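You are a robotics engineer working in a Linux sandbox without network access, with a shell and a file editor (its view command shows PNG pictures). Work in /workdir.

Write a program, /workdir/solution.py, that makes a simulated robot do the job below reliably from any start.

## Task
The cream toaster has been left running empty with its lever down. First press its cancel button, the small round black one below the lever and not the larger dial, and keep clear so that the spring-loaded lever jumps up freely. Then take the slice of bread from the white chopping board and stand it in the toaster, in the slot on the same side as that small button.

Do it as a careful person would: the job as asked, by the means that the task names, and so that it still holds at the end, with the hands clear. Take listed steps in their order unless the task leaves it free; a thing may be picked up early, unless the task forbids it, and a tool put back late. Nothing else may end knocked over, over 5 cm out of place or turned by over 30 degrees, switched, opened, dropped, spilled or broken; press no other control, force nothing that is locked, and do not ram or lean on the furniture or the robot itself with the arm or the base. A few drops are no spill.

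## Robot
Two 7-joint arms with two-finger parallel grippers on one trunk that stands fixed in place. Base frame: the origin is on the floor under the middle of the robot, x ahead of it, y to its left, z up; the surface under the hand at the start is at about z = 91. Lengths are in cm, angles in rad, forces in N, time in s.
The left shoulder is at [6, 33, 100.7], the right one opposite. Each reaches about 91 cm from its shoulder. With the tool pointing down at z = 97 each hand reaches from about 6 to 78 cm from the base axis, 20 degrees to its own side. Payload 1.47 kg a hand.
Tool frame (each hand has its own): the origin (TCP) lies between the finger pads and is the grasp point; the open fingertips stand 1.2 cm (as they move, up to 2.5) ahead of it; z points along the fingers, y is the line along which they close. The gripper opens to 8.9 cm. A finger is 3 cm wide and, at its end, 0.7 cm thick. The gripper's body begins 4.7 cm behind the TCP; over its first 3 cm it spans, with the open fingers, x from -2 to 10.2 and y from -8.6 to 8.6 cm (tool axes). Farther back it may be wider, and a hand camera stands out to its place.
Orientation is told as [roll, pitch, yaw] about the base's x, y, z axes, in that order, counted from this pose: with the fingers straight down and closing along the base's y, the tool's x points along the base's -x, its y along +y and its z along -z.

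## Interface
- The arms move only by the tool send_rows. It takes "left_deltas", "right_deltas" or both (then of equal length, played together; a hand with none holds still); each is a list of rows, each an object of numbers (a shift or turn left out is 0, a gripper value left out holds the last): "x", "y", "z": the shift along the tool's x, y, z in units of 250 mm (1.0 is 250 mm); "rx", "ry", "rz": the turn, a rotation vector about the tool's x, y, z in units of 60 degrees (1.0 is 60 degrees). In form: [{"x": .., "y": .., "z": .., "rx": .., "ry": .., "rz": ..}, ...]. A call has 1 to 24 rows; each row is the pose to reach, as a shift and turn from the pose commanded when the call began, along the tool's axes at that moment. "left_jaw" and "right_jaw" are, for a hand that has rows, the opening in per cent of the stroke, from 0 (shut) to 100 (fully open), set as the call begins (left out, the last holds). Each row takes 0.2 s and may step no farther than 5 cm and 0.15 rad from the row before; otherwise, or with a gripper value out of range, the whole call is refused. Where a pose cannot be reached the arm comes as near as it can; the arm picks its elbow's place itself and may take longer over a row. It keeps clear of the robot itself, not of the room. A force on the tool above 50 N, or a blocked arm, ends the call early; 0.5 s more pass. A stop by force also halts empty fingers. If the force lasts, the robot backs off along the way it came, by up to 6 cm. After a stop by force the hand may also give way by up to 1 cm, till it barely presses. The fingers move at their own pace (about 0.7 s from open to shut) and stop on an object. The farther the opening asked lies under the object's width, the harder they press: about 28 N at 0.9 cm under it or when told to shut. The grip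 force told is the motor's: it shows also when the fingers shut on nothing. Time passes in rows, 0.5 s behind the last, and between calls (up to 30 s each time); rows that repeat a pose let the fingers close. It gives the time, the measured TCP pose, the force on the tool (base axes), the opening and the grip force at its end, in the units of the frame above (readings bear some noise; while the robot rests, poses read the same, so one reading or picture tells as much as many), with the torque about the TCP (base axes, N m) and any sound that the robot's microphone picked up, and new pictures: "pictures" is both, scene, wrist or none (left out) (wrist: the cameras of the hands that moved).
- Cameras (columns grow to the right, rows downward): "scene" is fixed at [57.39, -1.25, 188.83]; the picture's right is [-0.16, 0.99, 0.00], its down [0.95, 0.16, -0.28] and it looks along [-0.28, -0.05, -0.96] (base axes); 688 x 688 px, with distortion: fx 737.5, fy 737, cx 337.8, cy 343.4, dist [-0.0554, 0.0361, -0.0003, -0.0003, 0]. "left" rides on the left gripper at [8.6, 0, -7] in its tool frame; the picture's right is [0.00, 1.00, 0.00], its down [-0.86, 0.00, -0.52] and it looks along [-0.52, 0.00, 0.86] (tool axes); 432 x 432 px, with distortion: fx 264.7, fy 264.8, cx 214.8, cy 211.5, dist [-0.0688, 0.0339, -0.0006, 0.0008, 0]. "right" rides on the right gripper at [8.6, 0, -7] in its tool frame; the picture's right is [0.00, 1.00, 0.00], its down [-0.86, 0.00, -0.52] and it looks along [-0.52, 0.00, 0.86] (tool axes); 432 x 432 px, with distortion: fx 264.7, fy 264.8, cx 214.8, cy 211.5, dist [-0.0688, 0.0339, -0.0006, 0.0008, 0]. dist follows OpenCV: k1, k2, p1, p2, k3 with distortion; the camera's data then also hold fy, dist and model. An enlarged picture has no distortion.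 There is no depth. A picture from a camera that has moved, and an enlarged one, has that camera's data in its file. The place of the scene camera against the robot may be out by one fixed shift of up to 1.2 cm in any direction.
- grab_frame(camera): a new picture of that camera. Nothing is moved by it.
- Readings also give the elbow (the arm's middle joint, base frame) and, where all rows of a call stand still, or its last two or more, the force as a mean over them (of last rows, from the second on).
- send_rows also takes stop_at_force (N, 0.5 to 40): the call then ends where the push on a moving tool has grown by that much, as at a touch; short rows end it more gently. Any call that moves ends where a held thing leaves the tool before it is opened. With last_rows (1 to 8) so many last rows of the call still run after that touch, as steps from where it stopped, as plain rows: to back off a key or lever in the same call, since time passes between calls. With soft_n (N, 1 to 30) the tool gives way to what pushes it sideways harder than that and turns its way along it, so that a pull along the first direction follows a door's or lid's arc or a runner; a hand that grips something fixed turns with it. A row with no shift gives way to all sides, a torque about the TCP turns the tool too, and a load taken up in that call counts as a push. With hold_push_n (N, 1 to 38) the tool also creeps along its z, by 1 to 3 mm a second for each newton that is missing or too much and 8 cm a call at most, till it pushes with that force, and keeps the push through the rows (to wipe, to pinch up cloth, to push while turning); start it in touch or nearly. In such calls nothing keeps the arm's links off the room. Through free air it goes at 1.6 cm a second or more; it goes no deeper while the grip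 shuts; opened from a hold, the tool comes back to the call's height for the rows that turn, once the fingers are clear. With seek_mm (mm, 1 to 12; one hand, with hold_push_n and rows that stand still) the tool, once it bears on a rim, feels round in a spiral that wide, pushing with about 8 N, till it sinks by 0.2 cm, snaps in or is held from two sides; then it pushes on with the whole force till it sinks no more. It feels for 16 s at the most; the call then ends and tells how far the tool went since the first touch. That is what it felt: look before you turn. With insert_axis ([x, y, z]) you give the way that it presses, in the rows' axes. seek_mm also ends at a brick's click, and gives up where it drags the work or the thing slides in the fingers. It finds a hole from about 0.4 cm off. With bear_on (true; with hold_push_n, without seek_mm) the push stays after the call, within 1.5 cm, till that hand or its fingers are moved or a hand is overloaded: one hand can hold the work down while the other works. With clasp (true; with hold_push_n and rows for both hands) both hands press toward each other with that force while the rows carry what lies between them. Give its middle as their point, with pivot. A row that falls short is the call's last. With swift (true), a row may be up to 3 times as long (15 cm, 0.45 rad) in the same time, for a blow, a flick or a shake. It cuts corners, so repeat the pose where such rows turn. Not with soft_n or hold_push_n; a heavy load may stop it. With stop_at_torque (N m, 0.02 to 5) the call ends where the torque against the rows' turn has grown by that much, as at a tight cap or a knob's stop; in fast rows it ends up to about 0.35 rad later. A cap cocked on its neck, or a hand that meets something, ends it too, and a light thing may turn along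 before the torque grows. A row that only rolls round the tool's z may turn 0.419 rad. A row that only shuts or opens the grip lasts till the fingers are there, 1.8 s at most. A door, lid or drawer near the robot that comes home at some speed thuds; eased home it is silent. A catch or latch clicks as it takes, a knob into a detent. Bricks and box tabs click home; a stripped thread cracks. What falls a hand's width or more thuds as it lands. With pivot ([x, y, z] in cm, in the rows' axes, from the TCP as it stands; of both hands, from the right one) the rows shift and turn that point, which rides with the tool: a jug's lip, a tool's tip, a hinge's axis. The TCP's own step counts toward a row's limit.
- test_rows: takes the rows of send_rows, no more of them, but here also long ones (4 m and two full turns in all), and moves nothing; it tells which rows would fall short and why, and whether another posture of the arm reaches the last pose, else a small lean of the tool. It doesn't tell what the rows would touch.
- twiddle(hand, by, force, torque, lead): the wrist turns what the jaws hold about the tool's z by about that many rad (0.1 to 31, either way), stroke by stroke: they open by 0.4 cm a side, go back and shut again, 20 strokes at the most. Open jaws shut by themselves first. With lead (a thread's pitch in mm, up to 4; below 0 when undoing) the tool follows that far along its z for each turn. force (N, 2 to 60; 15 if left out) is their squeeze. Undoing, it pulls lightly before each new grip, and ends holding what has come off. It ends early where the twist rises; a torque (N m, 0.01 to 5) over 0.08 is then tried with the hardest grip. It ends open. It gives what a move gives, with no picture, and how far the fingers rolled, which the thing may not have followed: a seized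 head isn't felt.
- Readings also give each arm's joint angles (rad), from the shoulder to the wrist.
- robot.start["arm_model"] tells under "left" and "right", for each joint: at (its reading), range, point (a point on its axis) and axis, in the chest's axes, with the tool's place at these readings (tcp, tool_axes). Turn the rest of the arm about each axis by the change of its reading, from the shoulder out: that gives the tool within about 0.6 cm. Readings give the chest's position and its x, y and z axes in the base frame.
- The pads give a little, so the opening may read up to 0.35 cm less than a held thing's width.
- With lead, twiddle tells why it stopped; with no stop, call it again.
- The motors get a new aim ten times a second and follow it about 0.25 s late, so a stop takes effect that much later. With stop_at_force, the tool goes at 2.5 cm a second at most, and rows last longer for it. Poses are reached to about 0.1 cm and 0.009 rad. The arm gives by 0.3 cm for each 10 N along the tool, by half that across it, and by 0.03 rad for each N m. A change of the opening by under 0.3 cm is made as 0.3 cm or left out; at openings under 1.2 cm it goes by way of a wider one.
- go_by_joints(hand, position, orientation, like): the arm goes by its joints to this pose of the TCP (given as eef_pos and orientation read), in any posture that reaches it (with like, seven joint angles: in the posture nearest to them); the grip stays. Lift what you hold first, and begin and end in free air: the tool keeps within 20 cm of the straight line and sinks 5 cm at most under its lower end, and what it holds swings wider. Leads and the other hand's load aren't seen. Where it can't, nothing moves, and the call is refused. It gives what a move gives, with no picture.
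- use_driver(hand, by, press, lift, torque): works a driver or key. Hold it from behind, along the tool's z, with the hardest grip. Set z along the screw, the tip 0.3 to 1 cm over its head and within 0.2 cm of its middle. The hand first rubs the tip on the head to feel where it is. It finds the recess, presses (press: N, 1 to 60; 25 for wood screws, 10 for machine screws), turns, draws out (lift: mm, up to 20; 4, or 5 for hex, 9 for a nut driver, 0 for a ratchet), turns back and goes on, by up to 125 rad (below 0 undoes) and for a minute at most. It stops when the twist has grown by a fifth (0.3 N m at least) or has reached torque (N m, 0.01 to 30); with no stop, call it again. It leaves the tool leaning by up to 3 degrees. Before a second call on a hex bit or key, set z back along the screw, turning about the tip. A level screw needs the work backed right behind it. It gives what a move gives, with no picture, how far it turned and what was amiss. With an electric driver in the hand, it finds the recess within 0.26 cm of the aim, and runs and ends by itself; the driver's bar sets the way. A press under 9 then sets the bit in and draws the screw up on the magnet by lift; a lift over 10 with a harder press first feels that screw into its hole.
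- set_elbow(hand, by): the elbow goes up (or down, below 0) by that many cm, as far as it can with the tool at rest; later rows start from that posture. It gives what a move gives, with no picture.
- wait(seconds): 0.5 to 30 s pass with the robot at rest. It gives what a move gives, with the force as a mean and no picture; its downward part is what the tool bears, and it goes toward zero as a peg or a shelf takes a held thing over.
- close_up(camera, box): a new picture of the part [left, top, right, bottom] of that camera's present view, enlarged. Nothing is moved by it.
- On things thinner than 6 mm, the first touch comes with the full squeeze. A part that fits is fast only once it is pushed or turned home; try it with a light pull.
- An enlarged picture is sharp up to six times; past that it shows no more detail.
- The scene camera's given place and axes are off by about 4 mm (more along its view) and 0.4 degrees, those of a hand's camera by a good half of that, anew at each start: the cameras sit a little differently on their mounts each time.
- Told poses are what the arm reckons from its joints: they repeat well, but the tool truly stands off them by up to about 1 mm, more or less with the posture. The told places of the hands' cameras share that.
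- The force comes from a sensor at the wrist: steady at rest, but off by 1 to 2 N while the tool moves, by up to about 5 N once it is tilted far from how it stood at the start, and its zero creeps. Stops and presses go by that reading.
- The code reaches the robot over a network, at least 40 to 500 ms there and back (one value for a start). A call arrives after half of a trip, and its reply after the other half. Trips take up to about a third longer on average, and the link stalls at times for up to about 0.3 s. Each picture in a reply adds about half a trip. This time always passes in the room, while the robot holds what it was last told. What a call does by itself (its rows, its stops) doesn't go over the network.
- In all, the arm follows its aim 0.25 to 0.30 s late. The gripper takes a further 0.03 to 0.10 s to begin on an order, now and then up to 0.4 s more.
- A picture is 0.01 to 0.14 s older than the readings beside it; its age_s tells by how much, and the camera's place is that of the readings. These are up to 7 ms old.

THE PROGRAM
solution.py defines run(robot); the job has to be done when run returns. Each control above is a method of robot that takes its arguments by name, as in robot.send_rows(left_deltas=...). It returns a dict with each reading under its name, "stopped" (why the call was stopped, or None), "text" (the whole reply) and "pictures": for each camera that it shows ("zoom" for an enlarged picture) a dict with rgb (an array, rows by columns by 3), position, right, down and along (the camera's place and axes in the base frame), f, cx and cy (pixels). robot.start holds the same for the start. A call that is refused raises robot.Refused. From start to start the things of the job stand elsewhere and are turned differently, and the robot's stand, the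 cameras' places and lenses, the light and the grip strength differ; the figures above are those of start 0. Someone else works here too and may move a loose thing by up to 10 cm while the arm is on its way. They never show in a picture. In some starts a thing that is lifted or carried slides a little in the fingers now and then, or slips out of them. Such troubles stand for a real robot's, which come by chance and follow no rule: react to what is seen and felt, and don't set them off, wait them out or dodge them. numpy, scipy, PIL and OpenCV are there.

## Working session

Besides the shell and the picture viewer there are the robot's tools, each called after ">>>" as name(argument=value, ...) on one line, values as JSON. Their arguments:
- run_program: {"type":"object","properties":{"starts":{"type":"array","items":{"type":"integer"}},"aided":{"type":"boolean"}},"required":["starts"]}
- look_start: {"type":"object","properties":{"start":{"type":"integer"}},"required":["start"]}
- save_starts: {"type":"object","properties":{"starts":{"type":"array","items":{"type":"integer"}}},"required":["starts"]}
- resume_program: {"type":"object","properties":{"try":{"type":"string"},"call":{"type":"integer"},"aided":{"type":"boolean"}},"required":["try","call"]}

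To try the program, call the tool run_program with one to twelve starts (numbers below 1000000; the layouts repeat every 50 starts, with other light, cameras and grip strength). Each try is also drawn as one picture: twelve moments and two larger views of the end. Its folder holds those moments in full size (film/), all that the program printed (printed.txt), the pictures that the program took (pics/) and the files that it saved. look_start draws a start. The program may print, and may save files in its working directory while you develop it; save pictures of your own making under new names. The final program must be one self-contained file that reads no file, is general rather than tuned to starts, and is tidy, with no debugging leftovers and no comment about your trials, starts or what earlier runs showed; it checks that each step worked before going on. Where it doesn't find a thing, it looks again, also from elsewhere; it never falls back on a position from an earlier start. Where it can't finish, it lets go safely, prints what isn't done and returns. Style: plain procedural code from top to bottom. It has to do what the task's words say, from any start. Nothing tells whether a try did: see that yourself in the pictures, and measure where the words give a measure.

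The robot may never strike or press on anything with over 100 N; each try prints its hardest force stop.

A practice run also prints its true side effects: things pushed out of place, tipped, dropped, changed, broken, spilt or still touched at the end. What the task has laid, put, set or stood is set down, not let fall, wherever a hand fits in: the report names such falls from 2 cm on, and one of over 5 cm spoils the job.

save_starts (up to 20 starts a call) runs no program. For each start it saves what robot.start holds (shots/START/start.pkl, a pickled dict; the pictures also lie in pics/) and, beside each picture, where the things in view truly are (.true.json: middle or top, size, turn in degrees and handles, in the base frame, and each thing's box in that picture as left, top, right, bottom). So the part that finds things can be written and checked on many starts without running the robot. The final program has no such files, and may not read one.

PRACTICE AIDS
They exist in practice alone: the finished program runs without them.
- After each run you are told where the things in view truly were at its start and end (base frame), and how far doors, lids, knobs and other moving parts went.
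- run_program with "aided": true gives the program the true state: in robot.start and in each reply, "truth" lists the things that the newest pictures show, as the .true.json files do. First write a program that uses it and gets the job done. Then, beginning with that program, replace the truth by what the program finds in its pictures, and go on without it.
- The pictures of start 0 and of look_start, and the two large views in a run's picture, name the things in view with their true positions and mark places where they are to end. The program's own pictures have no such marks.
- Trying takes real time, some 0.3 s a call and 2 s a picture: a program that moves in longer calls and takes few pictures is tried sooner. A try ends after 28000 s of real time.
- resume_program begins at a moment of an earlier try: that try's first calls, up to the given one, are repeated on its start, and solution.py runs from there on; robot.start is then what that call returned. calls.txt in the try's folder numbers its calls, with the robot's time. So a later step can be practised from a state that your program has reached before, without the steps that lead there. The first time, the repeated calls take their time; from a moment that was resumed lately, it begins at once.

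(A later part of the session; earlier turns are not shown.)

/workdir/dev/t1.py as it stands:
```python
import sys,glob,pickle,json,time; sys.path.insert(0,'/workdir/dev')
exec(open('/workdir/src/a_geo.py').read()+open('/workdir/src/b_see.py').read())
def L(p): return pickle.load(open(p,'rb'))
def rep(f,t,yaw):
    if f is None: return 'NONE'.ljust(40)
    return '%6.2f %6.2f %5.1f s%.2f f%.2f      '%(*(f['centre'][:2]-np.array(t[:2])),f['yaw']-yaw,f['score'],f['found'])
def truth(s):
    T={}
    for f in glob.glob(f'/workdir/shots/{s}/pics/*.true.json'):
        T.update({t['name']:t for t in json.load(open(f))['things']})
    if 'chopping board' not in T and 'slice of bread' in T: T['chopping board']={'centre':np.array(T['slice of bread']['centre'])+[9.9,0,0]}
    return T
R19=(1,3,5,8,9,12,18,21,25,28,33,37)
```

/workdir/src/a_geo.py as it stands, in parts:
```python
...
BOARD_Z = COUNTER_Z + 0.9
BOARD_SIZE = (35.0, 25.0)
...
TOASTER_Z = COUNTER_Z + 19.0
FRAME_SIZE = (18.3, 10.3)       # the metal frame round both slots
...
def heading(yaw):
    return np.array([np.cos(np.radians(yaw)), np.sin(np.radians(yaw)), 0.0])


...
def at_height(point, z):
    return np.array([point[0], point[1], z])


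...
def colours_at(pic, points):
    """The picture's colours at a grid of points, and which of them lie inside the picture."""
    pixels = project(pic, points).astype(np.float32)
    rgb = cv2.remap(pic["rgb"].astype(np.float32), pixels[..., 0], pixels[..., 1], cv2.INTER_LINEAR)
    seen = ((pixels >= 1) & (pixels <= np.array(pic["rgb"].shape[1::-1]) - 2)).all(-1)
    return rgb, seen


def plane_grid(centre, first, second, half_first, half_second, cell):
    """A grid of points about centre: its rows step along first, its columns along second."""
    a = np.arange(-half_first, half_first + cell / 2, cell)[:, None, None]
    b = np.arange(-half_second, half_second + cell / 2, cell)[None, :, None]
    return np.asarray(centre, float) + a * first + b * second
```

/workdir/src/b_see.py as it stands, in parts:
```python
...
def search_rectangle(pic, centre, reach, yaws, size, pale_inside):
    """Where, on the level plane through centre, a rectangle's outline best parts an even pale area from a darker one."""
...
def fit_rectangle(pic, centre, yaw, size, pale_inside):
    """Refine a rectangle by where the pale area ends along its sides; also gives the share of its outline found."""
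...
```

>>> run_program(starts=[13,15,16,19,20,22,23,24,26,27,29,30])

```text
start 13: the program ran to its end; ended at 105 s after 60 calls; force stops 0; side effects: none; picture: runs/023_start13/film.png
truly, at the start (base frame, cm): toaster cancel button middle [49.5, 18.0, 94.8], slid to -0.0 (shut 0.0, open 0.2); slice of bread middle [49.5, -18.5, 92.6]; left toaster slot top [63.2, 17.8, 95.5], turned 0.0 degrees; toaster browning dial middle [49.1, 12.0, 94.8], turned to 100.0 degrees (shut 0.0, open 250.0); toaster lever middle [60.1, 15.0, 96.1], slid to 7.52 (shut 0.0, open 7.6); toaster middle [63.2, 15.0, 100.5], turned -90.0 degrees
truly, at the end (base frame, cm): toaster cancel button middle [49.5, 18.0, 94.8], slid to -0.0 (shut 0.0, open 0.2); slice of bread middle [62.3, 18.3, 108.3]; toaster lever middle [60.1, 15.0, 103.6], slid to -0.0 (shut 0.0, open 7.6); toaster browning dial middle [49.1, 12.0, 94.8], turned to 100.0 degrees (shut 0.0, open 250.0); toaster middle [63.2, 15.0, 100.5], turned -90.0 degrees; chopping board middle [59.4, -18.5, 91.4], turned 87.0 degrees
truly, parts that move: toaster cancel button slides from 0 (shut) to 2 (open) mm: -0 at the start, -0 to 1.7 on the way, -0 at the end; toaster browning dial turns from 0 (shut) to 250 (open) degrees: 100 at the start, 100 to 100 on the way, 100 at the end; toaster lever slides from 0 (shut) to 76 (open) mm: 75.2 at the start, -0 to 75.2 on the way, -0 at the end
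Done: the lever is up and the slice stands in the slot on the cancel button's side.

start 15: the program ran to its end; ended at 112 s after 60 calls; force stops 0; side effects: none; picture: runs/023_start15/film.png
truly, at the start (base frame, cm): toaster cancel button middle [49.5, 13.0, 94.8], slid to -0.0 (shut 0.0, open 0.2); slice of bread middle [52.6, -20.2, 92.6]; left toaster slot top [63.2, 12.8, 95.5], turned 0.0 degrees; toaster browning dial middle [49.2, 7.0, 94.8], turned to 100.0 degrees (shut 0.0, open 250.0); toaster lever middle [60.1, 10.0, 96.1], slid to 7.52 (shut 0.0, open 7.6); toaster middle [63.2, 10.0, 100.5], turned -90.0 degrees; chopping board middle [62.5, -20.2, 91.4], turned 87.0 degrees
truly, at the end (base frame, cm): toaster cancel button middle [49.5, 13.0, 94.8], slid to -0.0 (shut 0.0, open 0.2); slice of bread middle [62.6, 12.0, 108.5]; toaster lever middle [60.1, 10.0, 103.6], slid to -0.0 (shut 0.0, open 7.6); toaster browning dial middle [49.2, 7.0, 94.8], turned to 100.0 degrees (shut 0.0, open 250.0); toaster middle [63.2, 10.0, 100.5], turned -90.0 degrees; chopping board middle [62.5, -20.2, 91.4], turned 87.0 degrees
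truly, parts that move: toaster cancel button slides from 0 (shut) to 2 (open) mm: -0 at the start, -0 to 0.9 on the way, -0 at the end; toaster browning dial turns from 0 (shut) to 250 (open) degrees: 100 at the start, 100 to 100 on the way, 100 at the end; toaster lever slides from 0 (shut) to 76 (open) mm: 75.2 at the start, -0 to 75.2 on the way, -0 at the end
Done: the lever is up and the slice stands in the slot on the cancel button's side.

start 16: the program ran to its end; ended at 109 s after 69 calls; force stops 0; side effects: none; picture: runs/023_start16/film.png
truly, at the start (base frame, cm): toaster cancel button middle [44.5, 13.0, 94.8], slid to -0.0 (shut 0.0, open 0.2); slice of bread middle [34.9, -23.5, 92.6]; left toaster slot top [58.2, 12.8, 95.5], turned 0.0 degrees; chopping board middle [44.8, -23.5, 91.4], turned 87.0 degrees; toaster browning dial middle [44.2, 7.0, 94.8], turned to 100.0 degrees (shut 0.0, open 250.0); toaster middle [58.2, 10.0, 100.5], turned -90.0 degrees; toaster lever middle [55.1, 10.0, 96.1], slid to 7.52 (shut 0.0, open 7.6)
truly, at the end (base frame, cm): toaster cancel button middle [44.5, 13.0, 94.8], slid to -0.0 (shut 0.0, open 0.2); slice of bread middle [57.3, 12.0, 108.5]; toaster lever middle [55.1, 10.0, 103.6], slid to -0.0 (shut 0.0, open 7.6); toaster browning dial middle [44.2, 7.0, 94.8], turned to 100.0 degrees (shut 0.0, open 250.0); toaster middle [58.2, 10.0, 100.5], turned -90.0 degrees; chopping board middle [44.8, -23.5, 91.4], turned 87.0 degrees
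truly, parts that move: toaster cancel button slides from 0 (shut) to 2 (open) mm: -0 at the start, -0 to 1.6 on the way, -0 at the end; toaster browning dial turns from 0 (shut) to 250 (open) degrees: 100 at the start, 100 to 100 on the way, 100 at the end; toaster lever slides from 0 (shut) to 76 (open) mm: 75.2 at the start, -0 to 75.2 on the way, -0 at the end
Done: the lever is up and the slice stands in the slot on the cancel button's side.

start 19: the program ran to its end; ended at 19 s after 17 calls; force stops 0; side effects: none; picture: runs/023_start19/film.png
truly, at the start (base frame, cm): toaster cancel button middle [49.5, 13.0, 94.8], slid to -0.0 (shut 0.0, open 0.2); slice of bread middle [52.6, -17.4, 92.6]; toaster browning dial middle [49.2, 7.0, 94.8], turned to 100.0 degrees (shut 0.0, open 250.0); toaster middle [63.2, 10.0, 100.5], turned -90.0 degrees; toaster lever middle [60.1, 10.0, 96.1], slid to 7.52 (shut 0.0, open 7.6); chopping board middle [62.5, -17.4, 91.4], turned 87.0 degrees
truly, at the end (base frame, cm): toaster cancel button middle [49.5, 13.0, 94.8], slid to -0.0 (shut 0.0, open 0.2); slice of bread middle [52.6, -17.4, 92.6]; toaster browning dial middle [49.2, 7.0, 94.8], turned to 100.0 degrees (shut 0.0, open 250.0); toaster middle [63.2, 10.0, 100.5], turned -90.0 degrees; toaster lever middle [60.1, 10.0, 96.1], slid to 7.52 (shut 0.0, open 7.6)
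truly, parts that move: toaster cancel button slides from 0 (shut) to 2 (open) mm: -0 at the start, -0 to -0 on the way, -0 at the end; toaster browning dial turns from 0 (shut) to 250 (open) degrees: 100 at the start, 100 to 100 on the way, 100 at the end; toaster lever slides from 0 (shut) to 76 (open) mm: 75.2 at the start, 75.2 to 75.2 on the way, 75.2 at the end
Not done: the toaster is not cancelled and the slice is not in it, as the toaster could not be measured.

start 20: the program ran to its end; ended at 213 s after 149 calls; force stops 0; side effects: none; picture: runs/023_start20/film.png
truly, at the start (base frame, cm): toaster cancel button middle [49.5, 18.0, 94.8], slid to -0.0 (shut 0.0, open 0.2); slice of bread middle [39.9, -18.5, 92.6]; left toaster slot top [63.2, 17.8, 95.5], turned 0.0 degrees; toaster browning dial middle [49.2, 12.0, 94.8], turned to 100.0 degrees (shut 0.0, open 250.0); chopping board middle [49.8, -18.5, 91.4], turned 87.0 degrees; toaster lever middle [60.1, 15.0, 96.1], slid to 7.52 (shut 0.0, open 7.6); toaster middle [63.2, 15.0, 100.5], turned -90.0 degrees
truly, at the end (base frame, cm): toaster cancel button middle [49.5, 18.0, 94.8], slid to -0.0 (shut 0.0, open 0.2); slice of bread middle [39.2, -27.1, 92.6]; left toaster slot top [63.2, 17.8, 103.0], turned 0.0 degrees; toaster lever middle [60.1, 15.0, 103.6], slid to -0.0 (shut 0.0, open 7.6); toaster browning dial middle [49.2, 12.0, 94.8], turned to 100.0 degrees (shut 0.0, open 250.0); toaster middle [63.2, 15.0, 100.5], turned -90.0 degrees; chopping board middle [49.8, -18.5, 91.4], turned 87.0 degrees
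truly, parts that move: toaster cancel button slides from 0 (shut) to 2 (open) mm: -0 at the start, -0 to 1.6 on the way, -0 at the end; toaster browning dial turns from 0 (shut) to 250 (open) degrees: 100 at the start, 100 to 100 on the way, 100 at the end; toaster lever slides from 0 (shut) to 76 (open) mm: 75.2 at the start, -0 to 75.2 on the way, -0 at the end
Setback: the slice was not found on the board.
Setback: the slice was not found on the board.
Setback: the slice was not found on the board.
Setback: the slice was not found on the board.
Not done: the slice does not stand in the toaster, as the slice was not found on the board.

start 22: the program ran to its end; ended at 104 s after 60 calls; force stops 0; side effects: none; picture: runs/023_start22/film.png
truly, at the start (base frame, cm): toaster cancel button middle [44.5, 18.0, 94.8], slid to -0.0 (shut 0.0, open 0.2); slice of bread middle [36.9, -18.5, 92.6]; left toaster slot top [58.2, 17.8, 95.5], turned 0.0 degrees; toaster browning dial middle [44.1, 12.0, 94.8], turned to 100.0 degrees (shut 0.0, open 250.0); toaster middle [58.2, 15.0, 100.5], turned -90.0 degrees; toaster lever middle [55.1, 15.0, 96.1], slid to 7.52 (shut 0.0, open 7.6); chopping board middle [46.8, -18.5, 91.4], turned 87.0 degrees
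truly, at the end (base frame, cm): toaster cancel button middle [44.5, 18.0, 94.8], slid to -0.0 (shut 0.0, open 0.2); slice of bread middle [57.3, 18.5, 108.4]; toaster lever middle [55.1, 15.0, 103.6], slid to -0.0 (shut 0.0, open 7.6); toaster browning dial middle [44.1, 12.0, 94.8], turned to 100.0 degrees (shut 0.0, open 250.0); toaster middle [58.2, 15.0, 100.5], turned -90.0 degrees; chopping board middle [46.8, -18.5, 91.4], turned 87.0 degrees
truly, parts that move: toaster cancel button slides from 0 (shut) to 2 (open) mm: -0 at the start, -0 to 1.6 on the way, -0 at the end; toaster browning dial turns from 0 (shut) to 250 (open) degrees: 100 at the start, 100 to 100 on the way, 100 at the end; toaster lever slides from 0 (shut) to 76 (open) mm: 75.2 at the start, -0 to 75.2 on the way, -0 at the end
Done: the lever is up and the slice stands in the slot on the cancel button's side.

start 23: the program ran to its end; ended at 125 s after 60 calls; force stops 0; side effects: none; picture: runs/023_start23/film.png
truly, at the start (base frame, cm): toaster cancel button middle [49.5, 18.0, 94.8], slid to -0.0 (shut 0.0, open 0.2); slice of bread middle [37.9, -18.5, 92.6]; left toaster slot top [63.2, 17.8, 95.5], turned 0.0 degrees; chopping board middle [47.8, -18.5, 91.4], turned 87.0 degrees; toaster browning dial middle [49.1, 12.0, 94.8], turned to 100.0 degrees (shut 0.0, open 250.0); toaster lever middle [60.1, 15.0, 96.1], slid to 7.52 (shut 0.0, open 7.6); toaster middle [63.2, 15.0, 100.5], turned -90.0 degrees
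truly, at the end (base frame, cm): toaster cancel button middle [49.5, 18.0, 94.8], slid to -0.0 (shut 0.0, open 0.2); slice of bread middle [62.1, 18.4, 108.4]; toaster lever middle [60.1, 15.0, 103.6], slid to -0.0 (shut 0.0, open 7.6); toaster browning dial middle [49.1, 12.0, 94.8], turned to 100.0 degrees (shut 0.0, open 250.0); toaster middle [63.2, 15.0, 100.5], turned -90.0 degrees; chopping board middle [47.8, -18.5, 91.4], turned 87.0 degrees
truly, parts that move: toaster cancel button slides from 0 (shut) to 2 (open) mm: -0 at the start, -0 to 0.5 on the way, -0 at the end; toaster browning dial turns from 0 (shut) to 250 (open) degrees: 100 at the start, 100 to 100 on the way, 100 at the end; toaster lever slides from 0 (shut) to 76 (open) mm: 75.2 at the start, -0 to 75.2 on the way, -0 at the end
Done: the lever is up and the slice stands in the slot on the cancel button's side.

start 24: the program ran to its end; ended at 115 s after 65 calls; force stops 0; side effects: none; picture: runs/023_start24/film.png
truly, at the start (base frame, cm): toaster cancel button middle [49.5, 23.0, 94.8], slid to -0.0 (shut 0.0, open 0.2); slice of bread middle [34.8, -13.5, 92.6]; left toaster slot top [63.2, 22.8, 95.5], turned 0.0 degrees; chopping board middle [44.7, -13.5, 91.4], turned 87.0 degrees; toaster browning dial middle [49.1, 17.0, 94.8], turned to 100.0 degrees (shut 0.0, open 250.0); toaster middle [63.2, 20.0, 100.5], turned -90.0 degrees; toaster lever middle [60.1, 20.0, 96.1], slid to 7.52 (shut 0.0, open 7.6)
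truly, at the end (base frame, cm): toaster cancel button middle [49.5, 23.0, 94.8], slid to -0.0 (shut 0.0, open 0.2); slice of bread middle [62.6, 23.4, 108.4]; toaster lever middle [60.1, 20.0, 103.6], slid to -0.0 (shut 0.0, open 7.6); toaster browning dial middle [49.1, 17.0, 94.8], turned to 100.0 degrees (shut 0.0, open 250.0); toaster middle [63.2, 20.0, 100.5], turned -90.0 degrees; chopping board middle [44.7, -13.5, 91.4], turned 87.0 degrees
truly, parts that move: toaster cancel button slides from 0 (shut) to 2 (open) mm: -0 at the start, -0 to 1.7 on the way, -0 at the end; toaster browning dial turns from 0 (shut) to 250 (open) degrees: 100 at the start, 100 to 100 on the way, 100 at the end; toaster lever slides from 0 (shut) to 76 (open) mm: 75.2 at the start, -0 to 75.2 on the way, -0 at the end
Done: the lever is up and the slice stands in the slot on the cancel button's side.

start 26: the program ran to its end; ended at 114 s after 60 calls; force stops 0; side effects: none; picture: runs/023_start26/film.png
truly, at the start (base frame, cm): toaster cancel button middle [44.5, 18.0, 94.8], slid to -0.0 (shut 0.0, open 0.2); slice of bread middle [47.6, -14.9, 92.6]; left toaster slot top [58.2, 17.8, 95.5], turned 0.0 degrees; toaster browning dial middle [44.2, 12.0, 94.8], turned to 100.0 degrees (shut 0.0, open 250.0); chopping board middle [57.5, -14.9, 91.4], turned 87.0 degrees; toaster middle [58.2, 15.0, 100.5], turned -90.0 degrees; toaster lever middle [55.1, 15.0, 96.1], slid to 7.52 (shut 0.0, open 7.6)
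truly, at the end (base frame, cm): toaster cancel button middle [44.5, 18.0, 94.8], slid to -0.0 (shut 0.0, open 0.2); slice of bread middle [57.1, 18.5, 108.4]; left toaster slot top [58.2, 17.8, 103.0], turned 0.0 degrees; toaster lever middle [55.1, 15.0, 103.6], slid to -0.0 (shut 0.0, open 7.6); toaster browning dial middle [44.2, 12.0, 94.8], turned to 100.0 degrees (shut 0.0, open 250.0); toaster middle [58.2, 15.0, 100.5], turned -90.0 degrees; chopping board middle [57.5, -14.9, 91.4], turned 87.0 degrees
truly, parts that move: toaster cancel button slides from 0 (shut) to 2 (open) mm: -0 at the start, -0 to 1.7 on the way, -0 at the end; toaster browning dial turns from 0 (shut) to 250 (open) degrees: 100 at the start, 100 to 100 on the way, 100 at the end; toaster lever slides from 0 (shut) to 76 (open) mm: 75.2 at the start, -0 to 75.2 on the way, -0 at the end
Done: the lever is up and the slice stands in the slot on the cancel button's side.

start 27: the program ran to its end; ended at 103 s after 60 calls; force stops 0; side effects: none; picture: runs/023_start27/film.png
truly, at the start (base frame, cm): toaster cancel button middle [44.5, 18.0, 94.8], slid to -0.0 (shut 0.0, open 0.2); slice of bread middle [47.6, -15.3, 92.6]; left toaster slot top [58.2, 17.8, 95.5], turned 0.0 degrees; toaster browning dial middle [44.1, 12.0, 94.8], turned to 100.0 degrees (shut 0.0, open 250.0); chopping board middle [57.5, -15.3, 91.4], turned 87.0 degrees; toaster middle [58.2, 15.0, 100.5], turned -90.0 degrees; toaster lever middle [55.1, 15.0, 96.1], slid to 7.52 (shut 0.0, open 7.6)
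truly, at the end (base frame, cm): toaster cancel button middle [44.5, 18.0, 94.8], slid to -0.0 (shut 0.0, open 0.2); slice of bread middle [57.0, 18.4, 108.4]; toaster lever middle [55.1, 15.0, 103.6], slid to -0.0 (shut 0.0, open 7.6); toaster browning dial middle [44.2, 12.0, 94.8], turned to 100.0 degrees (shut 0.0, open 250.0); toaster middle [58.2, 15.0, 100.5], turned -90.0 degrees; chopping board middle [57.5, -15.3, 91.4], turned 87.0 degrees
truly, parts that move: toaster cancel button slides from 0 (shut) to 2 (open) mm: -0 at the start, -0 to 0.3 on the way, -0 at the end; toaster browning dial turns from 0 (shut) to 250 (open) degrees: 100 at the start, 100 to 100 on the way, 100 at the end; toaster lever slides from 0 (shut) to 76 (open) mm: 75.2 at the start, -0 to 75.2 on the way, -0 at the end
Done: the lever is up and the slice stands in the slot on the cancel button's side.

start 29: the program ran to its end; ended at 119 s after 60 calls; force stops 0; side effects: none; picture: runs/023_start29/film.png
truly, at the start (base frame, cm): toaster cancel button middle [44.5, 13.0, 94.8], slid to -0.0 (shut 0.0, open 0.2); slice of bread middle [43.8, -23.5, 92.6]; toaster browning dial middle [44.2, 7.0, 94.8], turned to 100.0 degrees (shut 0.0, open 250.0); chopping board middle [53.7, -23.5, 91.4], turned 87.0 degrees; toaster middle [58.2, 10.0, 100.5], turned -90.0 degrees; toaster lever middle [55.1, 10.0, 96.1], slid to 7.52 (shut 0.0, open 7.6)
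truly, at the end (base frame, cm): toaster cancel button middle [44.5, 13.0, 94.8], slid to -0.0 (shut 0.0, open 0.2); slice of bread middle [56.9, 12.0, 108.5]; toaster lever middle [55.1, 10.0, 103.6], slid to -0.0 (shut 0.0, open 7.6); toaster browning dial middle [44.2, 7.0, 94.8], turned to 100.0 degrees (shut 0.0, open 250.0); toaster middle [58.2, 10.0, 100.5], turned -90.0 degrees; chopping board middle [53.7, -23.5, 91.4], turned 87.0 degrees
truly, parts that move: toaster cancel button slides from 0 (shut) to 2 (open) mm: -0 at the start, -0 to 0.7 on the way, -0 at the end; toaster browning dial turns from 0 (shut) to 250 (open) degrees: 100 at the start, 100 to 100 on the way, 100 at the end; toaster lever slides from 0 (shut) to 76 (open) mm: 75.2 at the start, -0 to 75.2 on the way, -0 at the end
Done: the lever is up and the slice stands in the slot on the cancel button's side.

start 30: the program ran to its end; ended at 155 s after 89 calls; force stops 0; side effects: none; picture: runs/023_start30/film.png
truly, at the start (base frame, cm): toaster cancel button middle [44.5, 13.0, 94.8], slid to -0.0 (shut 0.0, open 0.2); slice of bread middle [51.4, -23.5, 92.6]; left toaster slot top [58.2, 12.8, 95.5], turned 0.0 degrees; toaster browning dial middle [44.2, 7.0, 94.8], turned to 100.0 degrees (shut 0.0, open 250.0); toaster lever middle [55.1, 10.0, 96.1], slid to 7.52 (shut 0.0, open 7.6); toaster middle [58.2, 10.0, 100.5], turned -90.0 degrees; chopping board middle [61.3, -23.5, 91.4], turned 87.0 degrees
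truly, at the end (base frame, cm): toaster cancel button middle [44.5, 13.0, 94.8], slid to -0.0 (shut 0.0, open 0.2); slice of bread middle [57.0, 12.0, 108.5]; left toaster slot top [58.2, 12.8, 103.0], turned 0.0 degrees; toaster lever middle [55.1, 10.0, 103.6], slid to -0.0 (shut 0.0, open 7.6); toaster browning dial middle [44.2, 7.0, 94.8], turned to 100.0 degrees (shut 0.0, open 250.0); toaster middle [58.2, 10.0, 100.5], turned -90.0 degrees; chopping board middle [61.3, -23.5, 91.4], turned 87.0 degrees
truly, parts that move: toaster cancel button slides from 0 (shut) to 2 (open) mm: -0 at the start, -0 to 0.6 on the way, -0 at the end; toaster browning dial turns from 0 (shut) to 250 (open) degrees: 100 at the start, 100 to 100 on the way, 100 at the end; toaster lever slides from 0 (shut) to 76 (open) mm: 75.2 at the start, -0 to 75.2 on the way, -0 at the end
Setback: the slice does not hang in the right hand.
Done: the lever is up and the slice stands in the slot on the cancel button's side.
```

```bash
cd /workdir; echo ==19; cut -c1-170 runs/023_start19/log.txt | head -30; echo ==20; grep -n -E "find_slice|find_board|picture" runs/023_start20/log.txt | cut -c1-120 | sed -n 4,30p; echo ==30; sed -n '/draw_to_edge/,/withdraw/p' runs/023_start30/log.txt | cut -c1-190 | head -30; python3 - <<'E'
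import pickle,cv2,numpy as np
L=lambda p:pickle.load(open(p,'rb'))['pic']['rgb']
import glob
fs=sorted(glob.glob('runs/023_start19/p0[1-2]*'))+sorted(glob.glob('runs/023_start20/p0[6-9]*'))
print(fs)
ims=[cv2.resize(L(f),(432,432),interpolation=cv2.INTER_AREA) for f in fs]
cv2.imwrite('pics/a.png',np.vstack([np.hstack(ims[:3]),np.hstack(ims[3:6])])[...,::-1])
E
```

```text
==19
move -> True t2 right [ 35.92 -44.09 117.92] err [-0.08 -0.09 -0.08] F[0.2, -0.3, 0.0] w8.88 g0.0 
picture -> pic 01 scene
find_toaster -> {centre=[ 62.32   9.73 110.  ] yaw=-0.08}
move -> True t6 left [ 44.26   9.76 123.52] err [-0.06  0.    0.02] F[0.2, -0.1, 0.1] w8.88 g0.0 
picture -> pic 02 left
find_toaster -> None
picture -> pic 03 scene
find_toaster -> {centre=[ 62.32   9.73 110.  ] yaw=-0.10}
move -> True t8 left [ 44.41   9.73 123.53] err [ 0.09 -0.03  0.03] F[0.1, -0.2, -0.2] w8.88 g0.1 
picture -> pic 04 left
find_toaster -> None
picture -> pic 05 scene
find_toaster -> {centre=[ 62.32   9.73 110.  ] yaw=-0.07}
move -> True t11 left [ 44.3    9.78 123.41] err [-0.02  0.03 -0.09] F[0.3, -0.1, -0.5] w8.88 g0.1 
picture -> pic 06 left
find_toaster -> None
picture -> pic 07 scene
find_toaster -> {centre=[ 62.32   9.73 110.  ] yaw=-0.09}
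move -> True t14 left [ 44.3    9.78 123.57] err [-0.02  0.02  0.07] F[0.1, 0.0, -0.1] w8.88 g0.1 
picture -> pic 08 left
find_toaster -> None
move -> True t16 right [ 35.95 -44.03 117.92] err [0. 0. 0.] F[0.1, 0.1, 0.3] w8.88 g0.2 
move -> True t17 right [ 36.05 -44.06 118.03] err [ 0.05 -0.06  0.03] F[0.0, 0.1, 0.1] w8.88 g0.0 
move -> True t18 left [ 44.3    9.77 123.56] err [0. 0. 0.] F[0.4, 0.0, -0.2] w8.88 g0.1 
set_jaw -> None t19 left [ 44.3    9.77 123.56] F[0.1, -0.2, -0.3] w8.88 g0.1 
withdraw -> None
==20
18:picture -> pic 04 left
25:picture -> pic 05 scene
26:find_board -> {centre=[ 49.24 -18.97  91.9 ] yaw=-2.97}
27:find_slice -> {centre=[ 39.21 -18.97  93.2 ] yaw=-0.59}
29:picture -> pic 06 right
30:find_slice -> {centre=[ 40.09 -18.3   93.2 ] yaw=-0.17}
31:find_board -> {centre=[ 50.03 -18.3   91.9 ] yaw=-3.09}
35:picture -> pic 07 right
42:picture -> pic 08 right
43:find_slice -> {centre=[ 39.42 -27.09  93.2 ] yaw=-0.56}
44:find_board -> None
46:picture -> pic 09 scene
47:find_board -> {centre=[ 49.25 -18.97  91.9 ] yaw=-2.97}
48:find_slice -> {centre=[ 38.57 -27.54  93.2 ] yaw=-0.75}
50:picture -> pic 10 right
51:find_slice -> {centre=[ 39.41 -27.1   93.2 ] yaw=-0.65}
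52:find_board -> None
54:picture -> pic 11 scene
55:find_board -> {centre=[ 49.25 -18.97  91.9 ] yaw=-2.99}
56:find_slice -> {centre=[ 38.57 -27.54  93.2 ] yaw=-0.72}
58:picture -> pic 12 right
59:find_slice -> {centre=[ 39.34 -27.08  93.2 ] yaw=-0.48}
60:find_board -> None
62:picture -> pic 13 scene
63:find_board -> {centre=[ 49.25 -18.97  91.9 ] yaw=-2.98}
64:find_slice -> {centre=[ 38.57 -27.54  93.2 ] yaw=-0.72}
66:picture -> pic 14 right
==30
draw_to_edge -> ({centre=[ 51.02 -32.33  93.2 ] yaw=-0.22}, {centre=[ 61.57 -23.52  91.9 ] yaw=-3.00})
hook_point -> [ 51.76 -37.19  93.2 ]
move -> True t44 right [ 51.66 -39.93  98.49] err [0.05 0.09 0.02] F[-0.2, 0.2, 0.2] w2.55 g0.1 
move -> True t46 right [ 51.58 -39.2   94.61] err [-0.08  0.02 -0.06] F[-0.3, 0.4, -0.4] w2.55 g0.1 
move -> False t48 right [ 51.65 -39.28  94.2 ] err [-0.01 -0.06  0.28] F[-0.6, 0.6, 0.8] w2.55 g0.1 stopped in row 7 (right hand): the force on the to
move -> True t50 right [ 51.72 -37.23  94.18] err [-0.03  0.1  -0.02] F[-0.6, 0.0, -0.1] w2.55 g0.2 
set_jaw -> None t52 right [ 51.72 -37.23  94.18] F[-0.3, 0.2, -0.6] w1.36 g0.3 
set_jaw -> None t54 right [ 51.72 -37.23  94.18] F[-0.5, 0.5, -0.4] w0.82 g1.5 
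move -> True t59 right [ 52.28 -26.05 106.89] err [-0.03 -0.09  0.03] F[-0.6, 0.1, -0.5] w0.99 g0.0 
picture -> pic 09 right
trace_crust -> None
picture -> pic 10 right
trace_crust -> None
move -> True t60 right [ 52.33 -25.98 106.88] err [ 0.02 -0.02  0.02] F[-0.4, 0.4, -0.4] w0.99 g0.0 
move -> True t67 right [ 51.88 -34.75  96.85] err [ 0.03 -0.05 -0.04] F[-0.4, 0.3, -0.3] w0.99 g0.0 
set_jaw -> None t68 right [ 51.88 -34.74  96.86] F[-0.6, 0.2, 0.0] w5.0 g0.0 
lay_down -> None
move -> True t71 right [ 51.91 -34.62 112.03] err [0.03 0.12 0.03] F[-0.4, 0.2, -0.6] w5.0 g0.0 
move -> True t73 right [ 36.02 -43.99 118.  ] err [0.02 0.01 0.  ] F[-0.3, 0.4, 0.0] w8.87 g0.0 
move -> True t74 left [ 39.95   9.76 123.45] err [0. 0. 0.] F[0.0, 0.2, 0.3] w8.87 g0.1 
set_jaw -> None t76 left [ 39.95   9.76 123.45] F[-0.1, 0.0, 0.2] w8.87 g0.0 
withdraw -> None
draw_to_edge -> ({centre=[ 51.54 -32.29  93.2 ] yaw=1.65}, {centre=[ 61.58 -23.55  91.9 ] yaw=-3.04})
hook_point -> [ 52.28 -37.15  93.2 ]
move -> True t94 right [ 52.13 -39.99  98.53] err [ 0.   -0.01  0.06] F[-0.2, 0.7, 0.3] w2.65 g0.1 
move -> True t97 right [ 52.1  -39.14  94.62] err [-0.07  0.04 -0.05] F[-0.2, 0.5, -0.3] w2.65 g0.2 
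move -> False t99 right [ 52.21 -39.2   94.22] err [ 0.04 -0.02  0.3 ] F[-0.2, 0.9, 0.6] w2.65 g0.0 stopped in row 7 (right hand): the force on the to
move -> True t101 right [ 52.25 -37.2   94.24] err [-0.02  0.08  0.02] F[-0.5, 0.4, -0.4] w2.65 g0.1 
set_jaw -> None t102 right [ 52.25 -37.22  94.24] F[-0.6, 0.5, -0.2] w1.36 g0.1 
set_jaw -> None t104 right [ 52.25 -37.22  94.24] F[-0.6, 0.7, -0.3] w0.95 g1.3 
['runs/023_start19/p01_scene.pkl', 'runs/023_start19/p02_left.pkl', 'runs/023_start20/p06_right.pkl', 'runs/023_start20/p07_right.pkl', 'runs/023_start20/p08_right.pkl', 'runs/023_start20/p09_scene.pkl']
```

View /workdir/pics/a.png

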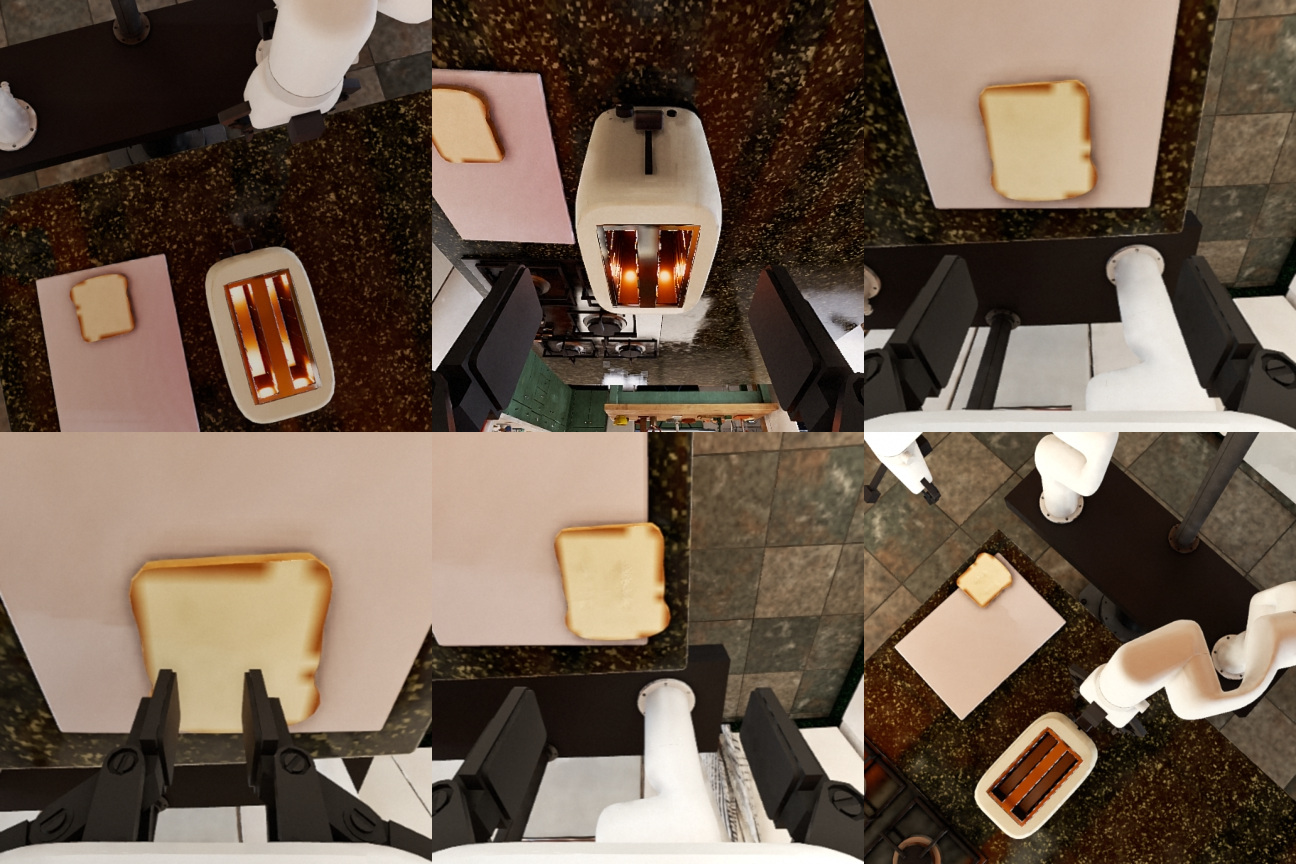

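```bash
cd /workdir; cat > dev/t15.py <<'E'
exec(open('/workdir/dev/t1.py').read())
import re
# every toaster / board detection in logged runs with its score and found share
for d in sorted(glob.glob('/workdir/runs/02[2-9]_*')+glob.glob('/workdir/runs/03*_*')):
    try: lines=open(d+'/log.txt').read().split('\n')
    except: continue
    T=truth(int(d.split('start')[1])%50) if int(d.split('start')[1])%50<40 else None
    if not T: continue
    out={'t':[], 'b':[]}
    for l in lines:
        if l.startswith('picture'): n,cam=l.split()[3:5]
        for key,name,z,size,pi,tn in (('t','find_toaster',TOASTER_Z,FRAME_SIZE,False,'toaster'),('b','find_board',BOARD_Z,BOARD_SIZE,True,'chopping board')):
            if l.startswith(name) and cam!='scene' and len(out[key])<4 and key in sys.argv[1]:
                pic=L(f'{d}/p{n}_{cam}.pkl')['pic']; c=np.array(T[tn]['centre']); y0=0 if key=='t' else -3
                sc,cc,y=search_rectangle(pic,at_height(c+[1,1,0],z),14,y0+1+np.arange(-24,25,4),size,pi)
                cc,y,f=fit_rectangle(pic,cc,y,size,pi)
                out[key].append('s%.2f f%.2f %5.2f %5.2f %4.1f'%(sc,f,*(cc-c)[:2],y-y0))
    print(d[-11:],' | '.join(out['t']+out['b']))
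E
python3 dev/t15.py t; python3 dev/t15.py b
```

```text
/022_start0 s0.58 f0.94 -0.33 -0.09 -0.2 | s0.68 f1.00 -0.32 -0.08 -0.1 | s0.58 f0.97 -0.28 -0.03 -0.2 | s0.65 f0.85 -0.36 -0.08 -0.2
022_start10 s0.56 f0.89  0.04 -0.10 -0.3 | s0.67 f0.89 -0.01 -0.12 -0.3 | s0.59 f1.00  0.09 -0.07 -0.3 | s0.63 f0.87  0.07 -0.11 -0.4
022_start11 s0.61 f0.98  0.37 -0.25 -0.3 | s0.69 f0.99  0.34 -0.25 -0.3 | s0.60 f1.00  0.54 -0.27 -0.2 | s0.64 f0.86  0.41 -0.24 -0.3
022_start17 s0.56 f0.78 -0.17 -0.16  0.0 | s0.60 f0.93 -0.17 -0.19 -0.2 | s0.49 f0.94  0.02 -0.05 -0.1 | s0.57 f0.81 -0.17 -0.19 -0.1
/022_start2 s0.58 f0.98  0.08 -0.21 -0.1 | s0.67 f0.89  0.06 -0.20 -0.2 | s0.56 f0.98  0.09 -0.26 -0.0 | s0.62 f0.84  0.11 -0.21 -0.1
/022_start4 s0.58 f0.99 -0.50  0.16 -0.4 | s0.63 f0.84 -0.40  0.16 -0.3 | s0.53 f1.00 -0.43  0.23  0.1 | s0.43 f0.55 -0.42  0.12 -0.1
/022_start6 s0.59 f0.98 -0.15  0.15  0.1 | s0.66 f0.84 -0.14  0.17  0.1 | s0.52 f0.99  0.05  0.24  0.1 | s0.56 f0.82 -0.14  0.17  0.1
/022_start7 s0.55 f0.90 -0.25 -0.08 -0.4 | s0.64 f0.86 -0.15 -0.07 -0.4 | s0.53 f0.98 -0.08  0.03  0.1 | s0.61 f0.86 -0.23 -0.08 -0.3
023_start13 s0.60 f1.00  0.12 -0.24 -0.1 | s0.68 f1.00  0.10 -0.22 -0.1 | s0.40 f0.69  0.19 -0.35 -0.2 | s0.48 f0.73  0.13 -0.28 -0.3
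023_start15 s0.58 f0.97 -0.00  0.01 -0.2 | s0.67 f0.98  0.01 -0.00 -0.3 | s0.41 f0.77 -0.00  0.07 -0.4 | s0.63 f0.96  0.02  0.02 -0.3
023_start16 s0.54 f0.92 -0.20 -0.19 -0.5 | s0.60 f0.83 -0.24 -0.16 -0.4 | s0.40 f0.26 19.39 16.43 20.8 | s0.40 f0.24 18.98 16.87 20.7
023_start19 s0.53 f0.25  1.05 -0.19 -0.9 | s0.53 f0.33  0.96 -0.17 -0.5 | s0.54 f0.31  1.06 -0.15 -0.1 | s0.52 f0.13  1.05 -0.01 -1.0
023_start20 s0.57 f0.98 -0.41  0.23  0.0 | s0.65 f0.97 -0.38  0.26  0.1 | s0.64 f0.84 -0.34  0.27  0.1 | s0.65 f0.98 -0.31  0.26  0.2
023_start22 s0.64 f1.00  0.19  0.23 -0.3 | s0.67 f1.00  0.17  0.24 -0.3 | s0.47 f0.85 -0.05  0.21 -0.5 | s0.44 f0.74 -0.02  0.14 -0.6
023_start23 s0.51 f0.77 -0.23 -0.02 -0.1 | s0.61 f0.82 -0.24 -0.03 -0.2 | s0.35 f0.27 21.34 17.05 22.1 | s0.41 f0.52 -0.25 -0.04 -0.3
023_start24 s0.57 f1.00  0.03  0.03 -0.3 | s0.67 f1.00  0.02  0.02 -0.2 | s0.43 f0.79  0.00 -0.11 -0.2 | s0.47 f0.72  0.02  0.00 -0.5
023_start26 s0.56 f0.83 -0.17  0.06 -0.1 | s0.66 f0.83 -0.16  0.07 -0.1 | s0.40 f0.66 -0.14  0.13 -0.1 | s0.48 f0.59 -0.13  0.05 -0.1
023_start27 s0.54 f0.84 -0.14  0.19 -0.0 | s0.65 f0.86 -0.15  0.19 -0.0 | s0.41 f0.73 -0.26  0.12 -0.1 | s0.44 f0.56 -0.14  0.16 -0.2
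023_start29 s0.59 f1.00 -0.14 -0.06 -0.3 | s0.69 f1.00 -0.25 -0.07 -0.4 | s0.42 f0.73 -0.24 -0.12 -0.4 | s0.64 f0.96 -0.18 -0.06 -0.3
023_start30 s0.62 f1.00 -0.34 -0.40 -0.4 | s0.68 f1.00 -0.39 -0.41 -0.4 | s0.70 f1.00 -0.34 -0.41 -0.3 | s0.42 f0.66 -0.31 -0.42 -0.4
/022_start0 s0.66 f1.00  0.17  0.25 -0.1 | s0.58 f0.70  0.36 -0.05 -0.3
022_start10 s0.67 f1.00  0.02  0.02  0.2 | s0.57 f0.70  0.17 -0.04  0.0
022_start11 s0.64 f0.98 -0.13 -0.15 -0.4 | s0.55 f0.59  0.10 -0.11 -0.4
022_start17 s0.67 f1.00 -0.15  0.08 -0.2 | s0.53 f0.70 -0.02 -0.05 -0.4
/022_start2 s0.66 f1.00 -0.02 -0.21 -0.0 | s0.58 f0.70  0.25 -0.06 -0.2
/022_start4 s0.65 f1.00  0.00 -0.10 -0.5 | s0.59 f0.70  0.22 -0.14 -0.5
/022_start6 s0.63 f1.00 -0.18 -0.32 -0.2 | s0.57 f0.70  0.10 -0.27 -0.1
/022_start7 s0.69 f1.00 -0.12 -0.09  0.2 | s0.58 f0.70  0.00 -0.09  0.1
023_start13 s0.70 f1.00  0.64  0.24  0.1 | s0.60 f0.66  0.68  0.08 -0.0
023_start15 s0.67 f1.00  0.06 -0.12 -0.1 | s0.57 f0.72  0.17 -0.17 -0.1
023_start16 s0.68 f1.00 -0.21  0.10 -0.0 | s0.56 f0.70 -0.23 -0.11 -0.2
023_start19 
023_start20 s0.69 f1.00  0.23  0.20 -0.1 | s0.60 f0.62  0.28 -0.02 -0.0 | s0.58 f0.22 -0.41 -0.19  6.4 | s0.59 f0.24 -0.61 -0.45  5.3
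023_start22 s0.68 f1.00  0.08 -0.02  0.2 | s0.60 f0.71  0.16  0.08  0.2
023_start23 s0.69 f1.00  0.12 -0.02 -0.1 | s0.58 f0.70  0.10 -0.09 -0.3
023_start24 s0.69 f1.00 -0.13  0.13 -0.0 | s0.58 f0.72  0.05  0.15  0.1 | s0.58 f0.70  0.02  0.15  0.1
023_start26 s0.67 f0.94  0.30  0.25 -0.1 | s0.57 f0.68  0.36  0.03 -0.1
023_start27 s0.62 f1.00  0.03 -0.01  0.2 | s0.57 f0.70  0.24  0.07  0.3
023_start29 s0.62 f1.00  0.42  0.01 -0.2 | s0.55 f0.71  0.66 -0.04 -0.3
023_start30 s0.68 f1.00  0.12 -0.20  0.0 | s0.57 f0.71  0.27 -0.02  0.0 | s0.63 f0.71  0.26 -0.05 -0.1 | s0.57 f0.71  0.28 -0.05 -0.1
```

```bash
cd /workdir; grep -n -B1 -A3 "find_toaster -> None" runs/023_start16/log.txt runs/023_start23/log.txt runs/023_start24/log.txt| cut -c1-150; grep -n "picture" runs/023_start{16,23,13,26}/log.txt | awk -F'[:/ ]' '{printf "%s %s_%s  ", $2,$7,$8}'; echo; cat > dev/t16.py <<'E'
exec(open('/workdir/dev/t1.py').read())
ims=[];raw=[]
for s,n in ((19,'02'),(16,'12'),(23,'12'),(26,'12')):
    pic=L(f'/workdir/runs/023_start{s}/p{n}_left.pkl')['pic']; c=at_height(truth(s)['toaster']['centre'],110)
    g=plane_grid(c,heading(0),heading(90),13,9,0.05)
    ims.append(colours_at(pic,g)[0].astype(np.uint8)); raw.append(cv2.resize(pic['rgb'],(361,361)))
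cv2.imwrite('/workdir/pics/a.png',np.vstack([np.hstack(raw),np.hstack(ims)])[...,::-1])
E
python3 dev/t16.py
```

```text
runs/023_start16/log.txt-77-picture -> pic 12 left
runs/023_start16/log.txt:78:find_toaster -> None
runs/023_start16/log.txt-79-picture -> pic 13 scene
runs/023_start16/log.txt-80-find_toaster -> {centre=[ 57.44  10.2  110.  ] yaw=0.11}
runs/023_start16/log.txt-81-move -> True t89 left [ 39.38  19.71 123.45] err [-0.04  0.05 -0.05] F[0.1, 0.0, -0.5] w1.04 g1.2 
runs/023_start16/log.txt-82-picture -> pic 14 left
runs/023_start16/log.txt:83:find_toaster -> None
runs/023_start16/log.txt-84-picture -> pic 15 scene
runs/023_start16/log.txt-85-find_toaster -> {centre=[ 57.44  10.2  110.  ] yaw=0.10}
runs/023_start16/log.txt-86-move -> True t92 left [ 39.46  19.62 123.57] err [ 0.03 -0.05  0.07] F[0.1, -0.1, -0.4] w1.04 g1.5 
runs/023_start16/log.txt-87-picture -> pic 16 left
runs/023_start16/log.txt:88:find_toaster -> None
runs/023_start16/log.txt-89-picture -> pic 17 scene
runs/023_start16/log.txt-90-find_toaster -> {centre=[ 57.44  10.2  110.  ] yaw=0.08}
runs/023_start16/log.txt-91-move -> True t94 left [ 39.36  19.67 123.42] err [-0.06 -0.   -0.08] F[0.3, 0.0, -0.4] w1.04 g1.1 
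023_start16 pic_01  023_start16 pic_02  023_start16 pic_03  023_start16 pic_04  023_start16 pic_05  023_start16 pic_06  023_start16 pic_07  023_start16 pic_08  023_start16 pic_09  023_start16 pic_10  023_start16 pic_11  023_start16 pic_12  023_start16 pic_13  023_start16 pic_14  023_start16 pic_15  023_start16 pic_16  023_start16 pic_17  023_start16 pic_18  023_start16 pic_19  023_start16 pic_20  023_start16 pic_21  023_start23 pic_01  023_start23 pic_02  023_start23 pic_03  023_start23 pic_04  023_start23 pic_05  023_start23 pic_06  023_start23 pic_07  023_start23 pic_08  023_start23 pic_09  023_start23 pic_10  023_start23 pic_11  023_start23 pic_12  023_start23 pic_13  023_start23 pic_14  023_start23 pic_15  023_start13 pic_01  023_start13 pic_02  023_start13 pic_03  023_start13 pic_04  023_start13 pic_05  023_start13 pic_06  023_start13 pic_07  023_start13 pic_08  023_start13 pic_09  023_start13 pic_10  023_start13 pic_11  023_start13 pic_12  023_start13 pic_13  023_start13 pic_14  023_start13 pic_15  023_start26 pic_01  023_start26 pic_02  023_start26 pic_03  023_start26 pic_04  023_start26 pic_05  023_start26 pic_06  023_start26 pic_07  023_start26 pic_08  023_start26 pic_09  023_start26 pic_10  023_start26 pic_11  023_start26 pic_12  023_start26 pic_13  023_start26 pic_14  023_start26 pic_15  
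```

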